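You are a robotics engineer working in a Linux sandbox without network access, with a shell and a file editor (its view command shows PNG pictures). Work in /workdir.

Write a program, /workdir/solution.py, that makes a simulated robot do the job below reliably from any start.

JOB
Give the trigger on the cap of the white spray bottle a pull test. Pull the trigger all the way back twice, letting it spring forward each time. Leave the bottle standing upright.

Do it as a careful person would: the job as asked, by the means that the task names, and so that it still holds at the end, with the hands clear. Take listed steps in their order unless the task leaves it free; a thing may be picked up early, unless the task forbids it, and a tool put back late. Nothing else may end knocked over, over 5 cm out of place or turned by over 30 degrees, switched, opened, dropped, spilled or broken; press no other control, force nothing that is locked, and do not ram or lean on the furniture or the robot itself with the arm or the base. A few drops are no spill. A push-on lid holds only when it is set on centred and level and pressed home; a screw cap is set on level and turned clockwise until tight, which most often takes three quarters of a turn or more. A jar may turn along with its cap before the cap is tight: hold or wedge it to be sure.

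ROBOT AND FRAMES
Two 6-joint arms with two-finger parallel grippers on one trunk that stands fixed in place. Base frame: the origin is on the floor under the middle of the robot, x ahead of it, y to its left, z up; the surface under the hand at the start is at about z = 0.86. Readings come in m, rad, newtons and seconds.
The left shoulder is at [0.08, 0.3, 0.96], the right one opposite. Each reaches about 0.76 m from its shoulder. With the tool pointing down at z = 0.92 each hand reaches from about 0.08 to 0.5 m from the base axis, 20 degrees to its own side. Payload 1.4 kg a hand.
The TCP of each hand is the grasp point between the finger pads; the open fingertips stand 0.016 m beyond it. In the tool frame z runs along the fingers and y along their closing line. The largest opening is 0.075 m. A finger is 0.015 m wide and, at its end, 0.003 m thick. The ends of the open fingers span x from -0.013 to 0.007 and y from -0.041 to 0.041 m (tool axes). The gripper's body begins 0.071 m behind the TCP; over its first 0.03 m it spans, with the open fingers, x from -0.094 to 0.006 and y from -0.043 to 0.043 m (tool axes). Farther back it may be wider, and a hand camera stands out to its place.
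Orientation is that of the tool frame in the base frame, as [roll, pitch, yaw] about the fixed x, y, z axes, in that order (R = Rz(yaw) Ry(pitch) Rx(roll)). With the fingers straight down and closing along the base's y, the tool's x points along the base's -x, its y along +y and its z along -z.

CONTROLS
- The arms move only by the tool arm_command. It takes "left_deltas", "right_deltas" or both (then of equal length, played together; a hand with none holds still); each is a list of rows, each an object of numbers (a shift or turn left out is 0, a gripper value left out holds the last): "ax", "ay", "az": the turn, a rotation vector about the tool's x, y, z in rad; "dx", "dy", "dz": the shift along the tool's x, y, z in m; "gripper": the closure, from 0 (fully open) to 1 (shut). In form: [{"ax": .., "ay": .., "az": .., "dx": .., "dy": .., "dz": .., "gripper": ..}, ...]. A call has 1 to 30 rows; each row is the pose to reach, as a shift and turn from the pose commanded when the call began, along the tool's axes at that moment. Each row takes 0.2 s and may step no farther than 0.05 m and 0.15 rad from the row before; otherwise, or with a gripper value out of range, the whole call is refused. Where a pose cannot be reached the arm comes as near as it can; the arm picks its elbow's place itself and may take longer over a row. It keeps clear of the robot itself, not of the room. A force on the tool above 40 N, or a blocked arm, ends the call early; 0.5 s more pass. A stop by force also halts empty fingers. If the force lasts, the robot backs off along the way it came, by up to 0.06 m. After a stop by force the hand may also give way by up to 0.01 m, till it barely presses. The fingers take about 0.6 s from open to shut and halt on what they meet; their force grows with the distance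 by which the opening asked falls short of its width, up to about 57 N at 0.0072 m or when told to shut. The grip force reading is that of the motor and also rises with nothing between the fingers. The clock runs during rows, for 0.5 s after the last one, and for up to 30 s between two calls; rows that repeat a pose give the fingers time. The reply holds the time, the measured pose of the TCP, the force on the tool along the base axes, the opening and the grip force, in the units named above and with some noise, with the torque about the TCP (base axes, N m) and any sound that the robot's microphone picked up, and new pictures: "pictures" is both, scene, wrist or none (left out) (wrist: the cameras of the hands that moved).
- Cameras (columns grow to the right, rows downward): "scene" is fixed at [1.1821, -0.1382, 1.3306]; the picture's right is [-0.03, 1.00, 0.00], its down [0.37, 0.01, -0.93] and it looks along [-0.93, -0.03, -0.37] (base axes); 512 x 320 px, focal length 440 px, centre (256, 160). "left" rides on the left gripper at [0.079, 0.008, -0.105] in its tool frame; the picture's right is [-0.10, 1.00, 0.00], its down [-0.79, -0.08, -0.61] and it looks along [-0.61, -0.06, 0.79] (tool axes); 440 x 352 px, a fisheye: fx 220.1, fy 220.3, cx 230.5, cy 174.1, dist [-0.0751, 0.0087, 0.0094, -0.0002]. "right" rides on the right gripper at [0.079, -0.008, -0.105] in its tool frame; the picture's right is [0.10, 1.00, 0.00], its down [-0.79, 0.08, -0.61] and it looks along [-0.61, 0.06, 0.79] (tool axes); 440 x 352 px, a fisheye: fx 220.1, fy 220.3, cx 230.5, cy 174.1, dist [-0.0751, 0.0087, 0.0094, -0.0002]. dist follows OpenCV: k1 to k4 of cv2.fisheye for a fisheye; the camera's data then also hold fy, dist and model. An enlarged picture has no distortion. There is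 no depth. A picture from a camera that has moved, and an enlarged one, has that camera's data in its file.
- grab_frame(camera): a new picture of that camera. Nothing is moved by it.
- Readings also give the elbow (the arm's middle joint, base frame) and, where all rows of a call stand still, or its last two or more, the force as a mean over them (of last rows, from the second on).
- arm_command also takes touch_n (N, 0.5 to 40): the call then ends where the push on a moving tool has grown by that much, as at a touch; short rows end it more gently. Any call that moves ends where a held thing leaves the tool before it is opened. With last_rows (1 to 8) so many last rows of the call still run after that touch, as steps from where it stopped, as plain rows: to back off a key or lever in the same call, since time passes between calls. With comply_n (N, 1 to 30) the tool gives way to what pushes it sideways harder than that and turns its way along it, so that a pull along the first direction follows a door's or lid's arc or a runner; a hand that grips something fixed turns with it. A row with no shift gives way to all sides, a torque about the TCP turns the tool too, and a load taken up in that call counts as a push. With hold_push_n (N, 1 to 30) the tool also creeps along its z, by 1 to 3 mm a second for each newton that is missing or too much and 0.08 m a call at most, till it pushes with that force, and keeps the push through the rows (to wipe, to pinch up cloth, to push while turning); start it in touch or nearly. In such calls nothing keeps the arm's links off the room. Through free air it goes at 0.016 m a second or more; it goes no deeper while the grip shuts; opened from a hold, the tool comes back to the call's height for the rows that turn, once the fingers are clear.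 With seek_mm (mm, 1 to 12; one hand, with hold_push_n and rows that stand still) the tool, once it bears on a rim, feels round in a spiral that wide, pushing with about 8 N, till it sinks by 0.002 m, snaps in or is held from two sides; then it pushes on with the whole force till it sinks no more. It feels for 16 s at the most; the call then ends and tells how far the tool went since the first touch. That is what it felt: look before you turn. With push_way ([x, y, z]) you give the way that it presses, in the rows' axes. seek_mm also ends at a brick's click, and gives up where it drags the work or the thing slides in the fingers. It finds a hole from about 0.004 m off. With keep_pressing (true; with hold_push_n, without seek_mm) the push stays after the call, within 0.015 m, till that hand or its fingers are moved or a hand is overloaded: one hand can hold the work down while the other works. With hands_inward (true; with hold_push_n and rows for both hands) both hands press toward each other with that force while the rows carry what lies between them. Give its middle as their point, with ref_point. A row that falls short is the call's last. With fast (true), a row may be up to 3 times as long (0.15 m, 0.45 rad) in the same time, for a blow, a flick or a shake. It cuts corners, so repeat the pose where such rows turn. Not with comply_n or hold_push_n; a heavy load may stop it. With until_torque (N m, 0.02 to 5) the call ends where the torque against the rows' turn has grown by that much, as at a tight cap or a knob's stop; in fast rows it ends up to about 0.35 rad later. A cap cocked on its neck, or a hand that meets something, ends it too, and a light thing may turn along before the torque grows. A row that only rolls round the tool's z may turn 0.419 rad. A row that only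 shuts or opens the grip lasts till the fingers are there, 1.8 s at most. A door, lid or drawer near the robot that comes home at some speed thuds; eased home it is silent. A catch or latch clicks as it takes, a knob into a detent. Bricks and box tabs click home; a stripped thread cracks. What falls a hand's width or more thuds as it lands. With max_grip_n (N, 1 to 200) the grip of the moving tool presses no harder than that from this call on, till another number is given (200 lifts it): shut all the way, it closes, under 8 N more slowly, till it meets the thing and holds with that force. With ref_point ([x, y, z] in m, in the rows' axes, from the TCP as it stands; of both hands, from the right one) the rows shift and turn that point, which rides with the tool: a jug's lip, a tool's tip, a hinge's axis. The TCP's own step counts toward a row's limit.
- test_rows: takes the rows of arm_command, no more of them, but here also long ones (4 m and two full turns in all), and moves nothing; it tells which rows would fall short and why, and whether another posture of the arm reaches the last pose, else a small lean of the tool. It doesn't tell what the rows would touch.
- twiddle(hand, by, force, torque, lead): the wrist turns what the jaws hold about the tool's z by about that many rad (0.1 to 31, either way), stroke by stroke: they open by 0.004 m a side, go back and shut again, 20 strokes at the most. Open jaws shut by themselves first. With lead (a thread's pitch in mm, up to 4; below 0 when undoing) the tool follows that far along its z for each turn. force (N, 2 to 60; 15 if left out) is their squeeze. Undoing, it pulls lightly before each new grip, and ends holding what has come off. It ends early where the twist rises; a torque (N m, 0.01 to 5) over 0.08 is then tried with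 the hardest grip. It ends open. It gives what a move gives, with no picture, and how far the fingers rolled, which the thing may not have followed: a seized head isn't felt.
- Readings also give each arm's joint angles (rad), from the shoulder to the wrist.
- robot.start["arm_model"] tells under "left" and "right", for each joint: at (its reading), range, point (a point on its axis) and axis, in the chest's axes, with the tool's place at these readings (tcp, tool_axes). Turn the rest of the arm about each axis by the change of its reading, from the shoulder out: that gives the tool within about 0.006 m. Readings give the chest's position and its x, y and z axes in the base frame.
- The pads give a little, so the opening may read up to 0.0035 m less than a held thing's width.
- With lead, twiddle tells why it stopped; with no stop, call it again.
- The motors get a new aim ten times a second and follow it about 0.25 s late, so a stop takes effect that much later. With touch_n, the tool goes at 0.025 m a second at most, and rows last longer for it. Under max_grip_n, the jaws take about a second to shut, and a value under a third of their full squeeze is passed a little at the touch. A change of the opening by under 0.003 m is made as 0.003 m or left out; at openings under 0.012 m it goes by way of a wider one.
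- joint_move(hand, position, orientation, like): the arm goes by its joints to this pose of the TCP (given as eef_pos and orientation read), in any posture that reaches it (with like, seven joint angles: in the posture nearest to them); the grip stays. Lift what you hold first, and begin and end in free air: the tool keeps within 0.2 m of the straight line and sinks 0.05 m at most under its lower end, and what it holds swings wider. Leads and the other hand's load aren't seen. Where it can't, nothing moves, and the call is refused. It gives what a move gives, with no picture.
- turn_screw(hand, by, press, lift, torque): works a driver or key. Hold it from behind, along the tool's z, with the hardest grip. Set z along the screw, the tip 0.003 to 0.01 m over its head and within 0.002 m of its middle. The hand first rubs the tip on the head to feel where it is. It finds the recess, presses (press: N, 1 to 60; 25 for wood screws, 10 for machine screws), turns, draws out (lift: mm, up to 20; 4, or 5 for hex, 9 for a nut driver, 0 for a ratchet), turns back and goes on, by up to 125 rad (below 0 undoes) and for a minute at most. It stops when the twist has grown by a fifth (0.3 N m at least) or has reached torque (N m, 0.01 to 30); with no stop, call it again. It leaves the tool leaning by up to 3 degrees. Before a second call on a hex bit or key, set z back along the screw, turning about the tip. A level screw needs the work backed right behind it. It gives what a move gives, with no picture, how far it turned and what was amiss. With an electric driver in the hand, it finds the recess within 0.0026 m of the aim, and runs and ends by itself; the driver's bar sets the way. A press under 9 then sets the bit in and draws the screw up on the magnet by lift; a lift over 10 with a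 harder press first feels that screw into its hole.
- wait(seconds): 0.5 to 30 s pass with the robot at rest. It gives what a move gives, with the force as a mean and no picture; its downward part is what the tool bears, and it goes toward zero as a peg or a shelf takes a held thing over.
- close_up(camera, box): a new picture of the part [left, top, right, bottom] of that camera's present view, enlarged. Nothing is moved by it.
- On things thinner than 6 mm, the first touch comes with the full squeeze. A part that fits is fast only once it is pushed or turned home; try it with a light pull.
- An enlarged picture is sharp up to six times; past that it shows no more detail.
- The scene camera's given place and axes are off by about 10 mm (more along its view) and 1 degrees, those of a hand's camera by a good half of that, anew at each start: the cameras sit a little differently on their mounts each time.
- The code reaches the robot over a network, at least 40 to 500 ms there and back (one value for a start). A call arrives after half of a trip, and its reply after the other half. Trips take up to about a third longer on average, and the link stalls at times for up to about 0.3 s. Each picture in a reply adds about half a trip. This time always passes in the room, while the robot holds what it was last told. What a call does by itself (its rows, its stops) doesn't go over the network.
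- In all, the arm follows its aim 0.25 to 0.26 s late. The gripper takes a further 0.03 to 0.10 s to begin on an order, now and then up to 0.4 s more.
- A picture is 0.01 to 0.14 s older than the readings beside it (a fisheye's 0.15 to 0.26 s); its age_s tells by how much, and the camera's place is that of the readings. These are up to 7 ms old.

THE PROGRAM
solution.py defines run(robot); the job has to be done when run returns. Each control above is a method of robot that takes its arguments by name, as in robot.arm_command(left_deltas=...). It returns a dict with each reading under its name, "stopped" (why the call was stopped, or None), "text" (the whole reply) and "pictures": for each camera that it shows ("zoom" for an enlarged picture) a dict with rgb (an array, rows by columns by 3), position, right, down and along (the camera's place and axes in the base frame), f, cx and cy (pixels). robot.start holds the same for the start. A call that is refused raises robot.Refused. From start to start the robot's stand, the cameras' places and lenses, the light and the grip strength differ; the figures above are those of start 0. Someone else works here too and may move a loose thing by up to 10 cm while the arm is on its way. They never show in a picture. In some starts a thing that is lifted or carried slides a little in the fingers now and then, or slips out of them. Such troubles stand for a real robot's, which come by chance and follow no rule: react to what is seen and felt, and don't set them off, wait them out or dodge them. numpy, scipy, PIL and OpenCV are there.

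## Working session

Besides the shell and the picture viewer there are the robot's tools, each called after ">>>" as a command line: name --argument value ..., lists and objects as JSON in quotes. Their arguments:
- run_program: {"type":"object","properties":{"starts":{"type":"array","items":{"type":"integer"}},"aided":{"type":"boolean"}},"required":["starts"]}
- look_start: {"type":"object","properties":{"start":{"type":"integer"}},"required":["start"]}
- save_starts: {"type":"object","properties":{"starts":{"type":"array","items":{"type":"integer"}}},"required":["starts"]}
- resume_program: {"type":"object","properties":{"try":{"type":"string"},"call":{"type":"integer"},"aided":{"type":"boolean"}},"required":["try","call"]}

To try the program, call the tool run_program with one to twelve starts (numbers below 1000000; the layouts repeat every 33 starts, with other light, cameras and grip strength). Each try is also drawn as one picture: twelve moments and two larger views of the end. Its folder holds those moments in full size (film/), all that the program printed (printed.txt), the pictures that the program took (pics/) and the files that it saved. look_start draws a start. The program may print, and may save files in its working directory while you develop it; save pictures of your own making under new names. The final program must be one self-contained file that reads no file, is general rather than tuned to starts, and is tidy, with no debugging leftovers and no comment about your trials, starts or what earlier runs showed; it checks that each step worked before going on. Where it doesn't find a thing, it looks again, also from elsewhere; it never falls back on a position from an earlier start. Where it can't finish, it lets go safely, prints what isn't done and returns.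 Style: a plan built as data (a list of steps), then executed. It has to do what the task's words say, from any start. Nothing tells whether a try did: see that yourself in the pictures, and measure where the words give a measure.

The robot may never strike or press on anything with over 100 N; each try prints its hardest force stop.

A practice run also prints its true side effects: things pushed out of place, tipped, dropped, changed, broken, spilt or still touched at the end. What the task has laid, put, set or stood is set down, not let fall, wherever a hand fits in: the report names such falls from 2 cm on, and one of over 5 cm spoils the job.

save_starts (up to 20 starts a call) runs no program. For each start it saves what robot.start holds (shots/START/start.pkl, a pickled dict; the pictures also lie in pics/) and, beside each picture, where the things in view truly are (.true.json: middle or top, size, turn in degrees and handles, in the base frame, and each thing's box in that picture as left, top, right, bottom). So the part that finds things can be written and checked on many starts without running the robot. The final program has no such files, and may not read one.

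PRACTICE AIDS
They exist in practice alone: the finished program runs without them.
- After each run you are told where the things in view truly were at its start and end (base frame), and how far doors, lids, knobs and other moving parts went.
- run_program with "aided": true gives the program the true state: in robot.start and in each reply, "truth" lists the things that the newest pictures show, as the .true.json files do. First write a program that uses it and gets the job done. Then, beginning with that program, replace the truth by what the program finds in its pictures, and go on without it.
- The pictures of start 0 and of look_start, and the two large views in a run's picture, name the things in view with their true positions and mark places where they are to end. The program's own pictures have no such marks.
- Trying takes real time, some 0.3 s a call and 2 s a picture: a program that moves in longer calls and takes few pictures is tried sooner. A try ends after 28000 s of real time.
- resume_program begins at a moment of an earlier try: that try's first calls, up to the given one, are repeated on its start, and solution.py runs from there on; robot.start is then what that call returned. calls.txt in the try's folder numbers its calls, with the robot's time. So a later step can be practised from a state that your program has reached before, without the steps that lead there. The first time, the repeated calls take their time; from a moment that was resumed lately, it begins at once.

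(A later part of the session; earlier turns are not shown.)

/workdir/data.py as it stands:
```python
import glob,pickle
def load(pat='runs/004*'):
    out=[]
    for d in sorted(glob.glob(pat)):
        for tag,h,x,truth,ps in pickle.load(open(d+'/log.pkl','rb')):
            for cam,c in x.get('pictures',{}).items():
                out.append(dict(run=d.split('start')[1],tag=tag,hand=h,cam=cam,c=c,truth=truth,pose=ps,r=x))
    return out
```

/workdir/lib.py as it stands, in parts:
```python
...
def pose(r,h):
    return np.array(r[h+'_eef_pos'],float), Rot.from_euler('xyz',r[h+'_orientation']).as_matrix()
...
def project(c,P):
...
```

View /workdir/pics/m1.png

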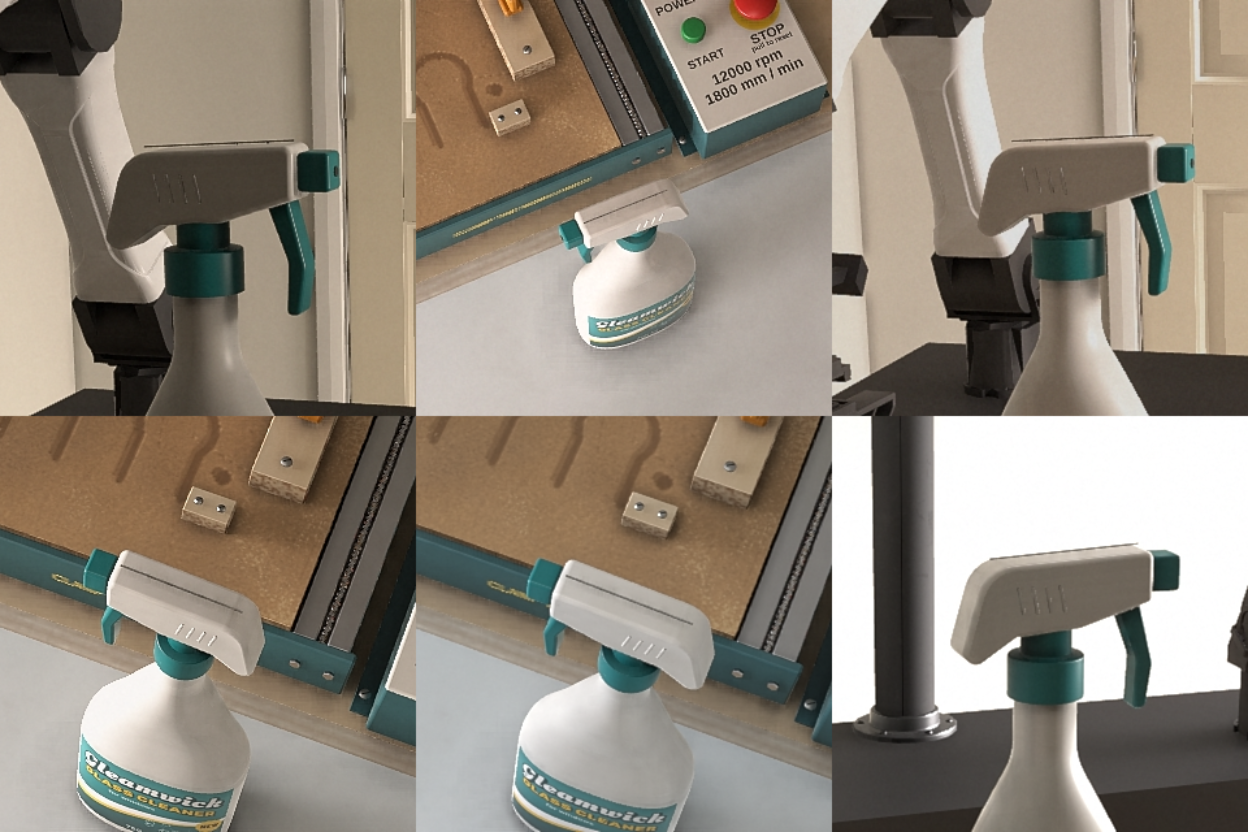

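```bash
cd /workdir; python - <<'E'
from data import *
import numpy as np,cv2
D=[d for d in load() if d['tag']=='nearzoom2']
ims=[]
for d in D:
    rgb=d['c']['rgb']; f=cv2.GaussianBlur(rgb.astype(np.float32),(0,0),0.8)
    m=np.median(f.reshape(-1,3),0); g=f*(m.mean()/m)
    lo=np.minimum(g[...,1],g[...,2]); t=(lo-g[...,0])/(lo+g[...,0]+20)
    k=cv2.erode((t>0.15).astype(np.uint8),np.ones((5,5)))>0
    print(d['run'],d['hand'],m.round(),np.percentile(t[k],[5,50,95]).round(2),np.median(f[k],0).round(), np.percentile(t,[50,80]).round(2))
    v=np.clip((t-0.08)/0.16,0,1)
    ims.append(cv2.resize(np.hstack([rgb,np.repeat((v*255).astype(np.uint8)[...,None],3,2)]),None,fx=0.6,fy=0.6,interpolation=cv2.INTER_AREA))
cv2.imwrite('pics/m1.png',np.vstack([np.hstack(ims[i:i+3]) for i in range(0,12,3)])[...,::-1])
E
```

```text
0 left [157. 160. 156.] [0.23 0.32 0.38] [40. 90. 93.] [-0.  0.]
1 right [181. 171. 160.] [0.27 0.36 0.43] [41. 95. 94.] [0.   0.01]
14 left [148. 136. 118.] [0.25 0.4  0.48] [35. 96. 90.] [0.01 0.01]
17 left [141. 128. 118.] [0.26 0.35 0.42] [37. 86. 86.] [0.   0.01]
18 right [134. 124. 106.] [0.27 0.36 0.44] [37. 82. 75.] [0.01 0.02]
2 right [147. 136. 127.] [0.24 0.36 0.42] [36. 81. 82.] [0.   0.01]
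23 right [158. 140. 125.] [0.25 0.36 0.44] [39. 85. 80.] [0.   0.01]
24 left [119. 111. 103.] [0.26 0.41 0.49] [32. 88. 89.] [0.   0.01]
32 right [155. 151. 152.] [0.26 0.33 0.37] [37. 81. 87.] [0.   0.01]
4 left [125. 118. 105.] [0.28 0.38 0.44] [30. 81. 79.] [0.   0.01]
6 left [156. 150. 143.] [0.28 0.36 0.41] [ 44. 104. 108.] [0.   0.01]
8 right [162. 152. 139.] [0.23 0.32 0.39] [ 48. 100.  96.] [0.   0.01]
```

View /workdir/pics/m1.png

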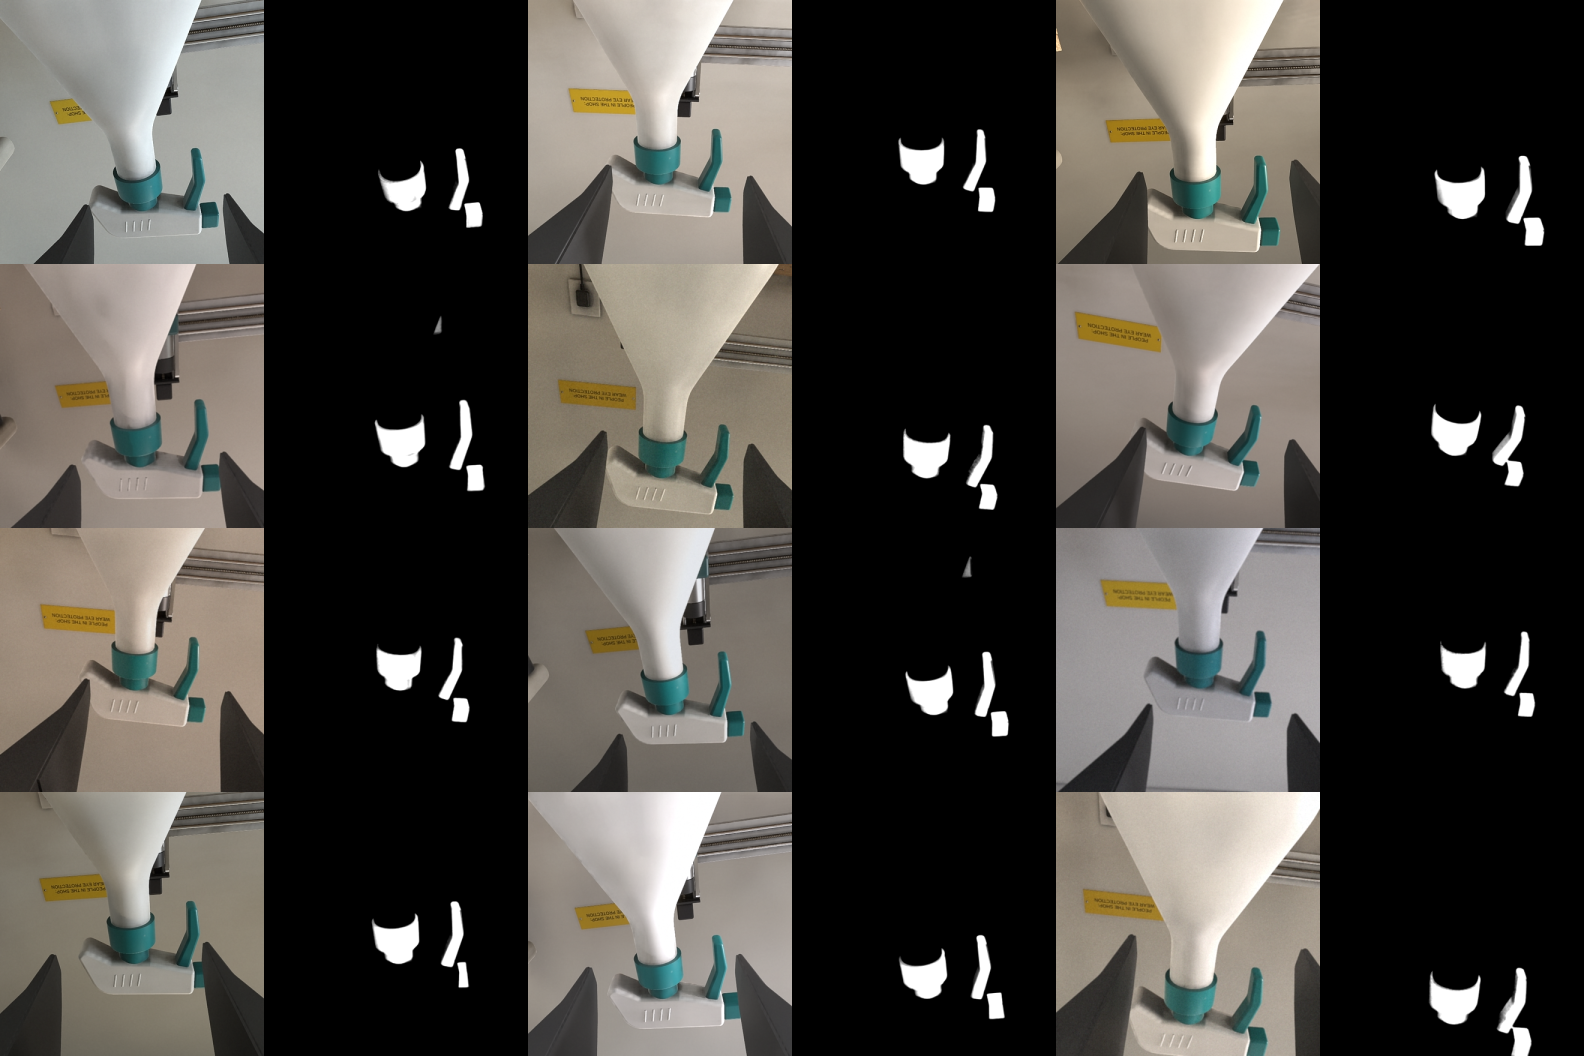

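```bash
cd /workdir; cat > vis.py <<'E'
from lib import *
from scipy.optimize import least_squares
def tealness(rgb):
    f=cv2.GaussianBlur(rgb.astype(np.float32),(0,0),0.8)
    m=np.median(f[f.max(2)>25],0); g=f*(m.mean()/m)
    lo=np.minimum(g[...,1],g[...,2])
    return (lo-g[...,0])/(lo+g[...,0]+20)
def crossings(F):
    out=[]
    for f,o in((F,1),(F.T,-1)):
        a,b=f[:,:-1],f[:,1:]; r,c=np.nonzero(a*b<0)
        out.append(np.c_[c+a[r,c]/(a[r,c]-b[r,c]),r][:,::o])
    return np.vstack(out)+0.5
def hull_distance(cam,corners,px):
    u=project(cam,corners)
    poly=u[cv2.convexHull(u.astype(np.float32),returnPoints=False)[:,0]]
    e=np.roll(poly,-1,0)-poly; n=np.c_[e[:,1],-e[:,0]]/(np.linalg.norm(e,axis=1)[:,None]+1e-9)
    return (px@n.T-(poly*n).sum(1)).max(1)
def distance(cam,parts,px):
    d=np.full(len(px),1e3)
    for shown,c in parts:
        h=hull_distance(cam,c,px); d=np.minimum(d,h) if shown else np.maximum(d,-h)
    return d
A=np.linspace(0,2*np.pi,24,endpoint=False)
def drum(r,z0,z1): return np.array([[r*np.cos(a),r*np.sin(a),z] for z in(z0,z1) for a in A])
def slab(w,prof): return np.array([[x,y,z] for x in(-w,w) for y,z in prof],float)
G=dict(rc=17,hc=20,rs=11.5,hs=32,rn=14,tw=6,t0b=36,t0f=43,t0zb=39,t0zf=41,t1b=42,t1f=49,t1zb=13,t1zf=13,t2b=41,t2f=46,t2zb=-7,t2zf=-7,nw=8,n0=49,n1=62,nz0=46,nz1=62,sw=13,sz=44)
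def parts(g,above=False):
    g=type('g',(),g)
    noz=(1,slab(g.nw,[(g.n0-3,g.nz0),(g.n1,g.nz0),(g.n1,g.nz1),(g.n0-3,g.nz1)]))
    noz=(1,slab(g.nw,[(g.n0,g.nz0),(g.n1,g.nz0),(g.n1,g.nz1),(g.n0,g.nz1)]))
    shr=(0,slab(g.sw,[(g.n0,g.sz),(g.n0,64),(-25,62),(-14,g.hs),(14,g.hs+1)]))
    up=(1,slab(g.tw,[(g.t0b,g.t0zb),(g.t0f,g.t0zf),(g.t1f,g.t1zf),(g.t1b,g.t1zb),(g.t1b+.5,g.t1zb-3)]))
    lo=(1,slab(g.tw,[(g.t2b,g.t2zb),(g.t2f,g.t2zf),(g.t1f,g.t1zf),(g.t1b,g.t1zb)]))
    stem=(1,drum(g.rs,g.hc-2,g.hs)); col=(1,drum(g.rc,0,g.hc)); neck=(0,drum(g.rn,-28,0))
    P=[up,lo,stem,col,shr,noz] if above else [noz,shr,up,lo,stem,col,neck]
    return [(s,c/1000) for s,c in P]
def place(P,x):
    R=Rot.from_rotvec([x[3],x[4],0]).as_matrix()@Rot.from_euler('z',x[5]).as_matrix()
    return [(s,c@R.T+x[:3]) for s,c in P]
def overlay(c,P,px=None,scale=2):
    H,W=c['rgb'].shape[:2]; Y,X=np.mgrid[:H*scale,:W*scale]
    g=(np.c_[X.ravel(),Y.ravel()]+0.5)/scale
    d=distance(c,P,g).reshape(X.shape); im=cv2.resize(c['rgb'],None,fx=scale,fy=scale,interpolation=cv2.INTER_CUBIC)
    im[np.abs(d)<0.5/scale]=(255,0,0)
    return im
E
cat > fitmodel.py <<'E'
from vis import *
from data import load
import scipy.sparse as sp
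D=[d for d in load() if d['tag'] in('nearzoom0','nearzoom1','nearzoom2') or (d['tag']=='scenezoom' and d['run'] not in('2','24','32'))]
items=[]
for d in D:
    c=d['c']; ab=d['tag']=='scenezoom'
    x0=np.r_[np.array(d['truth']['centre'])+[0,-0.007,0.071],0,0,0]
    t=tealness(c['rgb']); m=(t>0.15).astype(np.uint8)
    n,lab,st,cen=cv2.connectedComponentsWithStats(m)
    u=project(c,x0[:3]+[0,0,0.012])[0]; dist=np.linalg.norm(x0[:3]-c['position']); s=c['f']/dist
    ks=[k for k in range(1,n) if st[k,4]>(0.02*s)**2]
    if not ks: continue
    k=min(ks,key=lambda k:np.linalg.norm(cen[k]-u))
    ray=c['along']+c['right']*(cen[k][0]-c['cx'])/c['f']+c['down']*(cen[k][1]-c['cy'])/c['f']; ray/=np.linalg.norm(ray)
    x=x0.copy(); x[:3]=c['position']+ray*dist-[0,0,0.014]
    px=crossings(t-0.15)[::3]; P=parts(G,ab)
    px=px[distance(c,place(P,x),px)<0.015*s]
    view=(x0[:3]-c['position'])/dist
    def pri(x,x0=x0,view=view,ab=ab): return np.r_[x[3:5]/(0.02 if ab else 0.06),x[5]/(0.02 if ab else 0.06),(x[:3]-x0[:3])@view/(0.012 if ab else 0.05)]
    for fs in(4,1):
        x=least_squares(lambda x:np.r_[distance(c,place(P,x),px),pri(x)],x,loss='cauchy',f_scale=fs,x_scale=[.001]*3+[.02]*3).x
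    e=distance(c,place(P,x),px); px=px[np.abs(e)<0.003*s]
    if np.median(np.abs(e))/s>0.001: print('skip',d['run'],d['tag']); continue
    items.append(dict(d=d,c=c,px=px,x=x,pri=pri,ab=ab,x0=x0,view=view))
keys=list(G); g=np.array([G[k] for k in keys],float); g0=g.copy()
def res(it,x,g): return np.r_[distance(it['c'],place(parts(dict(zip(keys,g)),it['ab']),x),it['px'])/3,it['pri'](x)]
for rnd in range(12):
    S=np.eye(len(g))/9; b=-(g-g0)/9; keep=[]; tot=0
    for it in items:
        r=res(it,it['x'],g); w=1/(1+(r/0.3)**2); w[-4:]=1; tot+=np.sum(w*r*r)
        Jx=np.array([(res(it,it['x']+1e-5*e,g)-r)/1e-5 for e in np.eye(6)]).T
        Jg=np.array([(res(it,it['x'],g+1e-2*e)-r)/1e-2 for e in np.eye(len(g))]).T
        H=np.linalg.inv(Jx.T@(w[:,None]*Jx)); B=Jx.T@(w[:,None]*Jg); bx=-Jx.T@(w*r)
        S+=Jg.T@(w[:,None]*Jg)-B.T@H@B; b+=-Jg.T@(w*r)-B.T@H@bx; keep.append((H,B,bx))
    dg=np.linalg.solve(S,b); g+=dg
    for it,(H,B,bx) in zip(items,keep): it['x']=it['x']+H@(bx-B@dg)
print(tot,{k:round(float(v),1) for k,v in zip(keys,g)})
for it in items:
    x=it['x']; print(it['d']['run'],it['d']['tag'],it['d']['hand'],((x[:3]-it['x0'][:3])*1000).round(1),np.degrees(x[3:]).round(1),round((x[:3]-it['x0'][:3])@it['view']*1000,1),np.median(np.abs(res(it,x,g)*3)).round(2))
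pickle.dump(dict(zip(keys,g)),open('G.pkl','wb'))
ims=[]
for it in [items[i] for i in(0,3,7,11,18,22)]:
    im=overlay(it['c'],place(parts(dict(zip(keys,g)),it['ab']),it['x'])); u=(project(it['c'],it['x'][:3]+[0,0.02,0.025])[0]*2).astype(int)
    ims.append(cv2.getRectSubPix(im,(480,400),(float(u[0]),float(u[1]))))
cv2.imwrite('pics/m1.png',np.vstack([np.hstack(ims[:3]),np.hstack(ims[3:])])[...,::-1])
E
time python fitmodel.py
```

```text
skip 32 nearzoom1
286.48598009903594 {'rc': 16.0, 'hc': 18.1, 'rs': 10.4, 'hs': 30.2, 'rn': 14.4, 'tw': 4.2, 't0b': 32.5, 't0f': 39.9, 't0zb': 38.5, 't0zf': 40.2, 't1b': 40.3, 't1f': 47.1, 't1zb': 15.6, 't1zf': 12.9, 't2b': 39.1, 't2f': 44.1, 't2zb': -8.2, 't2zf': -7.3, 'nw': 7.2, 'n0': 43.9, 'n1': 57.3, 'nz0': 44.5, 'nz1': 58.6, 'sw': 12.5, 'sz': 40.4}
0 scenezoom left [ 1.2 -4.  -4. ] [ 0.9 -0.2  0. ] 0.4 0.41
0 nearzoom0 left [ 5.6  2.6 13.4] [-2.2  0.2  0.7] 7.8 0.39
0 nearzoom1 left [ 3.9  3.5 14.9] [-2.7 -0.7  0.4] 8.4 0.45
0 nearzoom2 left [ 3.   2.1 14.6] [-2.6 -1.1 -0.6] 9.5 0.36
1 scenezoom right [ -0.1 -11.5 -15.6] [-0.6  0.  -0.4] 1.7 0.51
1 nearzoom0 right [19.1 -2.4  4. ] [-3.9  0.4  0.4] 19.3 0.31
1 nearzoom1 right [12.4 -4.1  5.5] [-3.7  1.3 -1.1] 14.1 0.31
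1 nearzoom2 right [15.5 -2.6  5.3] [-4.1  0.8 -0. ] 16.4 0.29
14 scenezoom left [-2.8 -0.8  1.6] [-0.6 -0.3 -0.6] 2.1 1.62
14 nearzoom0 left [-7.9 10.  17.3] [ 2.  -2.3  1.9] -4.8 0.46
14 nearzoom1 left [-3.7  9.5 19.2] [ 1.6 -3.4  3.6] 0.1 0.56
14 nearzoom2 left [-11.9   7.7  15.4] [ 2.5 -2.1  1.7] -5.7 0.5
17 scenezoom left [-0.8  4.4  1.3] [-0.7  0.2 -0.1] -0.0 0.86
17 nearzoom0 left [-3.8  5.7 -0.9] [-1.5  0.6  2.9] -3.6 0.43
17 nearzoom1 left [-4.7  6.6  2.2] [-1.3  0.4  2.8] -3.8 0.37
17 nearzoom2 left [-3.9  5.5 -0.2] [-1.4  0.1  2.1] -4.3 0.38
18 scenezoom right [10.9 10.3 -9.4] [0.6 0.1 0.2] -12.4 0.57
18 nearzoom0 right [-6.1  3.5 12.4] [ 0.4 -1.2  0.1] -1.3 0.23
18 nearzoom1 right [-3.4  5.4 14.8] [ 0.3 -1.4  1.2] 1.4 0.23
18 nearzoom2 right [-3.1  5.4 15.8] [ 0.4 -1.6  1.1] 2.9 0.4
2 nearzoom0 right [3.  2.8 2.1] [ 3.5 -0.9  0.1] 2.8 0.28
2 nearzoom1 right [3.  2.4 5.7] [ 2.8 -1.6 -0.5] 4.1 0.35
2 nearzoom2 right [0.9 4.7 3.5] [ 4.6 -0.6 -2.3] 2.4 0.49
23 scenezoom right [-20.   11.2  -8.6] [-0.  -0.   0.2] 16.0 0.9
23 nearzoom0 right [29.8  3.1 -7.4] [-2.2  1.3  1.5] 25.7 0.34
23 nearzoom1 right [25.2 -0.1 -3.2] [-2.3  1.6  0.8] 21.3 0.45
23 nearzoom2 right [25.2  0.9 -6.5] [-2.   2.5  1.4] 20.1 0.34
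24 nearzoom0 left [18.8  8.7 -0.1] [-0.6  0.3  0.3] 18.4 0.31
24 nearzoom1 left [17.8  3.  -1.4] [-1.1  1.2 -0.3] 13.4 0.42
24 nearzoom2 left [16.2  2.5  0.2] [-1.3  0.6  0.2] 14.2 0.41
32 nearzoom0 right [ 28.3   7.3 -17.4] [-4.3  0.7  1.8] 22.3 0.57
32 nearzoom2 right [ 23.3   6.8 -12.7] [-4.5  2.5  0.3] 13.0 0.47
4 scenezoom left [-8.9 18.9  7.2] [-0.9  0.2 -0.2] 3.8 0.8
4 nearzoom0 left [ 16.5   6.3 -11.3] [0.9 0.8 1.5] 8.6 0.37
4 nearzoom1 left [11.   3.6 -4.9] [1.  1.6 1.8] 8.3 0.44
4 nearzoom2 left [12.5  5.8 -3.2] [0.8 0.7 2.1] 9.3 0.29
6 scenezoom left [-17.4  13.1 -11.6] [-0.7  0.1 -0.1] 23.0 0.95
6 nearzoom0 left [-1.4  1.6 13.5] [-1.4  0.3  0.9] 2.3 0.34
6 nearzoom1 left [-0.6  1.5 13.9] [-2.4 -0.4  1.7] 3.6 0.33
6 nearzoom2 left [-1.4  2.  13.5] [-1.9 -0.5  0.9] 4.1 0.34
8 scenezoom right [-1.3  7.6 -8.9] [ 0.1 -0.3  0.1] 4.2 0.53
8 nearzoom0 right [-21.3   3.4  23.2] [-0.4 -1.3  0.5] -12.6 0.3
8 nearzoom1 right [-23.6   6.1  20.1] [-0.5 -1.8 -0.8] -15.1 0.25
8 nearzoom2 right [-23.1   7.3  24. ] [-0.4 -1.9 -0. ] -11.0 0.48
real	0m33.001s
user	0m35.260s
sys	0m1.756s
```

View /workdir/pics/m1.png

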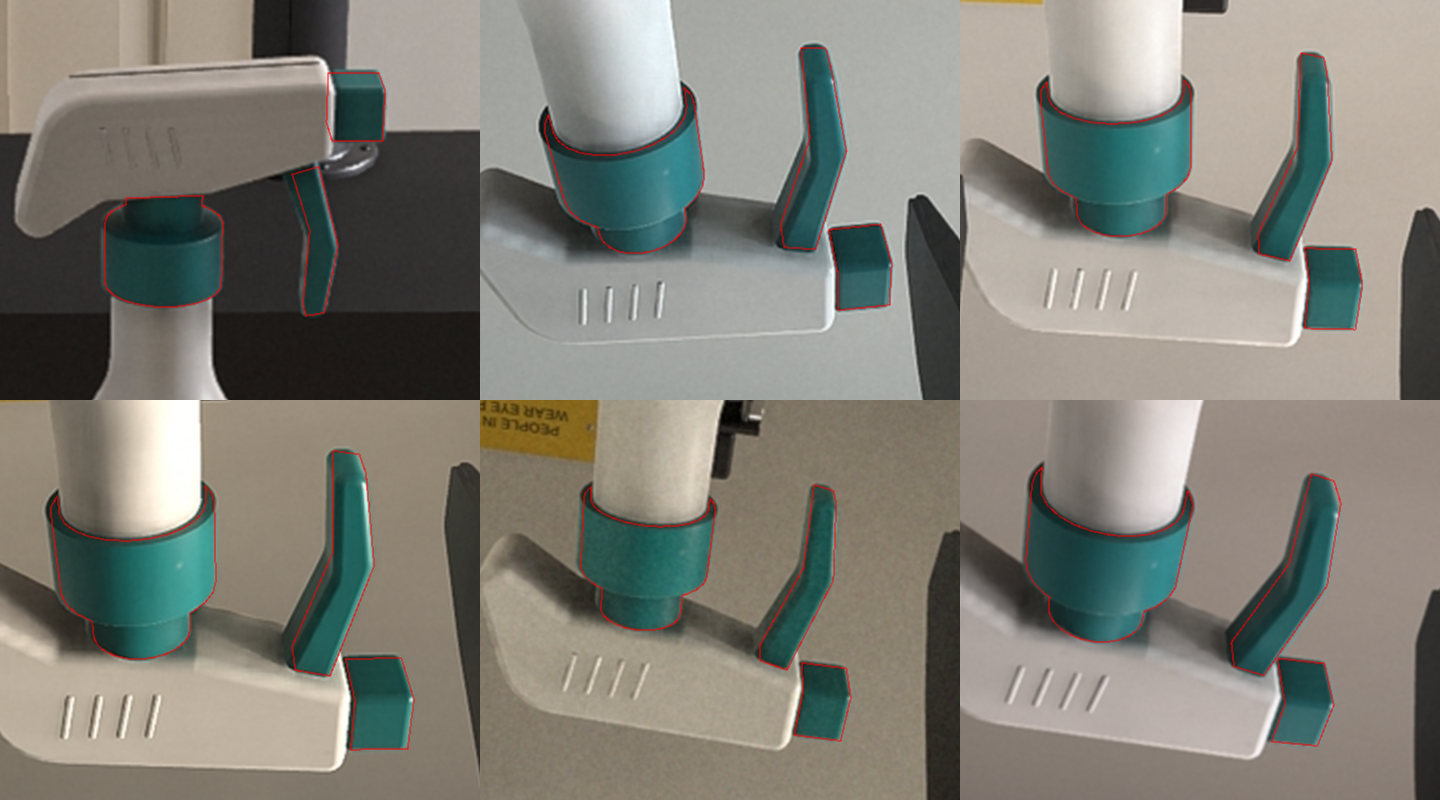

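```bash
cd /workdir; sed -i 's/lo+g\[...,0\]+20/lo+g[...,0]+10/' vis.py; sed -i 's/crossings(t-0.15)/crossings(t-0.10)/; s/for rnd in range(12)/for rnd in range(20)/' fitmodel.py; python fitmodel.py > fit.txt; head -2 fit.txt; python - <<'E'
import re,numpy as np
L=[l for l in open('/workdir/fit.txt') if 'zoom' in l and '[' in l]
for tag in('scenezoom','nearzoom0','nearzoom1','nearzoom2'):
    v=np.array([[float(x) for x in re.findall(r'-?\d+\.\d*',l)] for l in L if tag in l]); print(tag,v.mean(0).round(1),v.std(0).round(1))
from data import *
import cv2
D=[d for d in load() if d['tag']=='nearzoom2' and d['run'] in('6','1','23','24')]
ims=[cv2.resize(d['c']['rgb'][230:],None,fx=1.8,fy=1.8,interpolation=cv2.INTER_CUBIC) for d in D]
ims=[(255*(i/255.)**0.6).astype(np.uint8) for i in ims]
cv2.imwrite('pics/m2.png',np.vstack([np.hstack(ims[:2]),np.hstack(ims[2:])])[...,::-1])
E
```

```text
259.35158152090895 {'rc': 16.4, 'hc': 18.4, 'rs': 10.9, 'hs': 30.4, 'rn': 14.0, 'tw': 5.3, 't0b': 31.6, 't0f': 40.1, 't0zb': 37.6, 't0zf': 40.4, 't1b': 39.9, 't1f': 47.4, 't1zb': 15.9, 't1zf': 12.3, 't2b': 38.8, 't2f': 44.4, 't2zb': -7.8, 't2zf': -7.0, 'nw': 7.4, 'n0': 43.8, 'n1': 57.8, 'nz0': 44.5, 'nz1': 59.1, 'sw': 12.1, 'sz': 40.8}
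0 scenezoom left [ 2.6 -4.1 -3.6] [ 0.7 -0.3  0.2] -1.2 0.66
scenezoom [-4.1  5.7 -5.2 -0.2 -0.1 -0.   4.   0.6] [11.7  9.1  7.6  0.6  0.2  0.3 12.4  0.1]
nearzoom0 [ 6.   4.4  3.6 -0.8 -0.   0.7  6.2  0.3] [15.   3.2 11.8  2.2  0.9  0.7 11.5  0.1]
nearzoom1 [ 4.7  3.9  6.  -0.8  0.1  0.4  5.3  0.3] [13.5  3.5  9.4  2.2  1.6  1.4  9.4  0. ]
nearzoom2 [ 4.5  4.   5.7 -0.7 -0.1  0.2  6.   0.3] [13.7  2.9 10.4  2.5  1.6  1.1  8.9  0. ]
```

View /workdir/pics/m2.png

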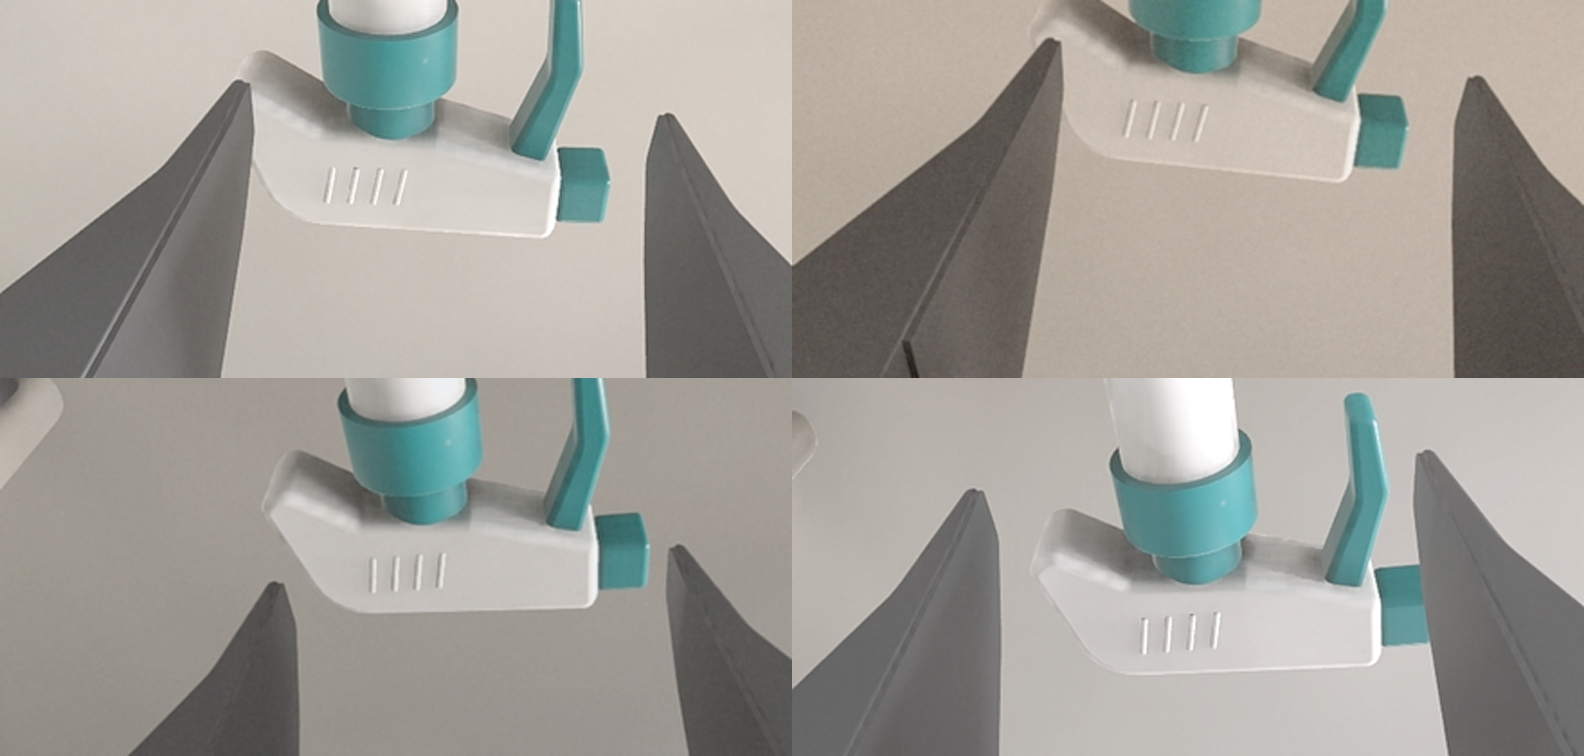

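```bash
cd /workdir; cat > tips.py <<'E'
from vis import *
from data import load
def to_tool(c,p,R):
    c=dict(c); c['position']=R.T@(c['position']-p)
    for k in('right','down','along'): c[k]=R.T@c[k]
    return c
def find_tip(c,side):
    grey=cv2.GaussianBlur(c['rgb'].astype(np.float32).mean(2),(0,0),0.7)
    tip,root=project(c,[[0.006,side*0.039,0.016],[0.0,side*0.042,-0.02]])
    s=c['f']/0.14
    r=int(0.022*s); x0,y0=max(int(tip[0])-r,0),max(int(tip[1])-r,0)
    win=grey[y0:y0+2*r+r//2,x0:x0+2*r]
    lo,hi=np.percentile(win,[8,60]); F=(lo+hi)/2-win
    n,lab,st,_=cv2.connectedComponentsWithStats((F>0).astype(np.uint8))
    ks=[k for k in range(1,n) if st[k,1]+st[k,3]==win.shape[0]]
    if not ks: return None
    k=max(ks,key=lambda k:st[k,4]); F[(lab!=k)&(F>0)]=-1
    px=crossings(F)+[x0,y0]; top=px[:,1].min(); near=px[px[:,1]<top+0.001*s]
    return np.array([near[:,0].mean(),top])
if __name__=='__main__':
    obs=[]
    for s in range(40):
        st=pickle.load(open(f'shots/{s}/start.pkl','rb'))
        for h in('left','right'):
            c=to_tool(st['pictures'][h],*pose(st,h)); t=[find_tip(c,k) for k in(-1,1)]
            if s<3: print(h,c['position'].round(4),c['along'].round(3),c['f'],c['cx'],c['cy'],t)
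            if t[0] is not None and t[1] is not None: obs.append((c,np.array(t)))
    def moved(c,x):
        c=dict(c); Q=Rot.from_rotvec(x[3:]).as_matrix(); c['position']=c['position']+x[:3]
        for k in('right','down','along'): c[k]=Q@c[k]
        return c
    def fit(c,t,T):
        return least_squares(lambda x:np.r_[(project(moved(c,x),T)-t).ravel()/0.5,x[:3]/0.004,x[3:]/0.008],np.zeros(6))
    def tot(a): 
        T=[[a[0],-a[1],a[2]],[a[0],a[1],a[2]]]
        return np.concatenate([fit(c,t,T).fun for c,t in obs])
    a=least_squares(tot,[0.006,0.039,0.016],loss='cauchy',f_scale=2,diff_step=1e-2,max_nfev=8).x; print(len(obs),a)
    for T in([[a[0],-a[1],a[2]],[a[0],a[1],a[2]]],[[.006,-.039,.016],[.006,.039,.016]]):
        X=np.array([np.r_[(s:=fit(c,t,T)).x[:3]*1000,np.degrees(s.x[3:]),s.cost] for c,t in obs]); print(np.percentile(X,[0,5,50,95,100],axis=0).round(1))
    D=load()
    for run in('0','1','18','17','8'):
        for d in D:
            if d['run']==run and d['tag'] in('look1','near0','nearzoom1','nearzoom2'):
                c=to_tool(d['c'],*d['pose']); t=[find_tip(c,k) for k in(-1,1)]
                if t[0] is None or t[1] is None: print('none');continue
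                s=fit(c,np.array(t),T); print(run,d['tag'],(c['position']*1000).round(1),(s.x[:3]*1000).round(1),np.degrees(s.x[3:]).round(1),round(s.cost,1))
E
python tips.py
```

```text
left [ 0.0794  0.0081 -0.1058] [-0.609 -0.059  0.791] 220.1 230.5 174.1 [array([170.65321954, 160.37257148]), array([287.29411432, 151.36420554])]
right [ 0.0787 -0.0082 -0.1043] [-0.609  0.061  0.79 ] 220.1 230.5 174.1 [array([172.64168894, 146.76670065]), array([282.35615579, 155.31568992])]
left [ 0.0791  0.0081 -0.1049] [-0.61  -0.058  0.79 ] 220.1 230.5 174.1 [array([171.03141318, 157.59218913]), array([279.4631941 , 149.00741586])]
right [ 0.0791 -0.0074 -0.1043] [-0.61   0.062  0.79 ] 220.1 230.5 174.1 [array([167.47803596, 146.86866003]), array([279.62197769, 155.42695444])]
left [ 0.0796  0.0079 -0.106 ] [-0.61  -0.059  0.79 ] 220.1 230.5 174.1 [array([167.38276721, 152.41662854]), array([283.95836799, 143.57604802])]
right [ 0.0786 -0.0077 -0.1041] [-0.61   0.058  0.79 ] 220.1 230.5 174.1 [array([188.20427118, 110.5       ]), array([291.38958979, 160.61989721])]
80 [ 0.04731484  0.01724933 -0.05198256]
[[-3.900e+00 -7.600e+00 -1.310e+01 -3.000e-01 -1.000e-01 -1.170e+01
   3.000e-01]
 [-2.900e+00 -6.500e+00 -5.100e+00 -2.000e-01 -0.000e+00 -4.000e-01
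   4.000e-01]
 [ 1.000e-01  8.000e-01  1.000e-01  1.000e-01 -0.000e+00 -1.000e-01
   1.200e+00]
 [ 3.700e+00  6.500e+00  3.900e+00  3.000e-01  0.000e+00  3.000e-01
   2.900e+00]
 [ 4.600e+00  7.500e+00  7.800e+00  5.700e+00  1.000e-01  5.000e-01
   6.461e+02]]
[[-1.000e+01 -6.900e+00 -2.720e+01 -3.000e-01 -4.000e-01 -1.150e+01
   4.000e-01]
 [-7.100e+00 -5.000e+00 -9.000e+00 -2.000e-01 -2.000e-01 -5.000e-01
   5.000e-01]
 [-8.000e-01  6.000e-01  1.600e+00  0.000e+00 -0.000e+00 -1.000e-01
   1.900e+00]
 [ 6.400e+00  6.200e+00  9.400e+00  3.000e-01  1.000e-01  2.000e-01
   6.900e+00]
 [ 8.700e+00  1.000e+01  1.900e+01  5.900e+00  2.000e-01  6.000e-01
   6.517e+02]]
0 look1 [  78.2    8.1 -105. ] [4.3 0.8 1.1] [ 0.1  0.1 -0.2] 0.8
0 near0 [  78.2    8.  -105.1] [4.3 0.8 1.5] [ 0.1  0.1 -0.2] 0.9
0 nearzoom1 [  78.     8.1 -105.2] [4.9 0.6 0.8] [ 0.2  0.2 -0.3] 1.1
0 nearzoom2 [  78.1    8.2 -104.8] [5.  0.7 0.2] [ 0.1  0.1 -0.2] 1.0
1 look1 [  79.6   -7.6 -104.6] [ 4.3  4.  -5.7] [-0.2  0.   0. ] 2.3
1 near0 [  79.6   -7.3 -104.3] [ 4.3  3.9 -6. ] [-0.2  0.   0.1] 2.4
1 nearzoom1 [  79.7   -7.5 -104.5] [ 4.2  3.7 -5.9] [-0.2  0.   0.1] 2.2
1 nearzoom2 [  79.8   -7.7 -104.3] [ 4.4  3.7 -6.4] [-0.2  0.   0.1] 2.5
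18 look1 [  79.9   -7.5 -105.3] [-3.3  1.1  0. ] [ 0.  -0.1 -0.1] 0.5
18 near0 [  79.9   -7.9 -105.5] [-3.2  1.1  0.1] [ 0.1 -0.1 -0.2] 0.5
18 nearzoom1 [  79.7   -7.8 -105.3] [-3.   1.  -0.4] [ 0.1 -0.1 -0.2] 0.5
18 nearzoom2 [  79.5   -7.4 -104.7] [-2.5  0.7 -0.7] [ 0.1 -0.1 -0.3] 0.5
17 look1 [  78.2    7.1 -104.5] [-5.9  0.7  6. ] [ 0.  -0.1 -0.1] 2.4
17 near0 [  78.3    7.4 -104.8] [-6.1  0.7  6.4] [ 0.  -0.1 -0.2] 2.6
17 nearzoom1 [  78.4    7.2 -104.7] [-6.1  0.6  6.2] [ 0.  -0.1 -0.1] 2.4
17 nearzoom2 [  78.4    7.  -104.9] [-6.1  0.6  6.4] [ 0.  -0.1 -0.1] 2.5
8 look1 [  79.6   -7.9 -104.7] [-1.  -2.1 14.5] [ 0.2  0.2 -0.1] 7.1
8 near0 [  79.5   -8.2 -104.6] [-1.  -1.9 14.4] [ 0.1  0.2 -0. ] 6.9
8 nearzoom1 [  79.4   -8.1 -105. ] [-1.  -2.2 14.9] [0.1 0.2 0.1] 7.4
8 nearzoom2 [  79.8   -8.5 -105.1] [-1.5 -2.  15.2] [ 0.2  0.2 -0. ] 7.6
```

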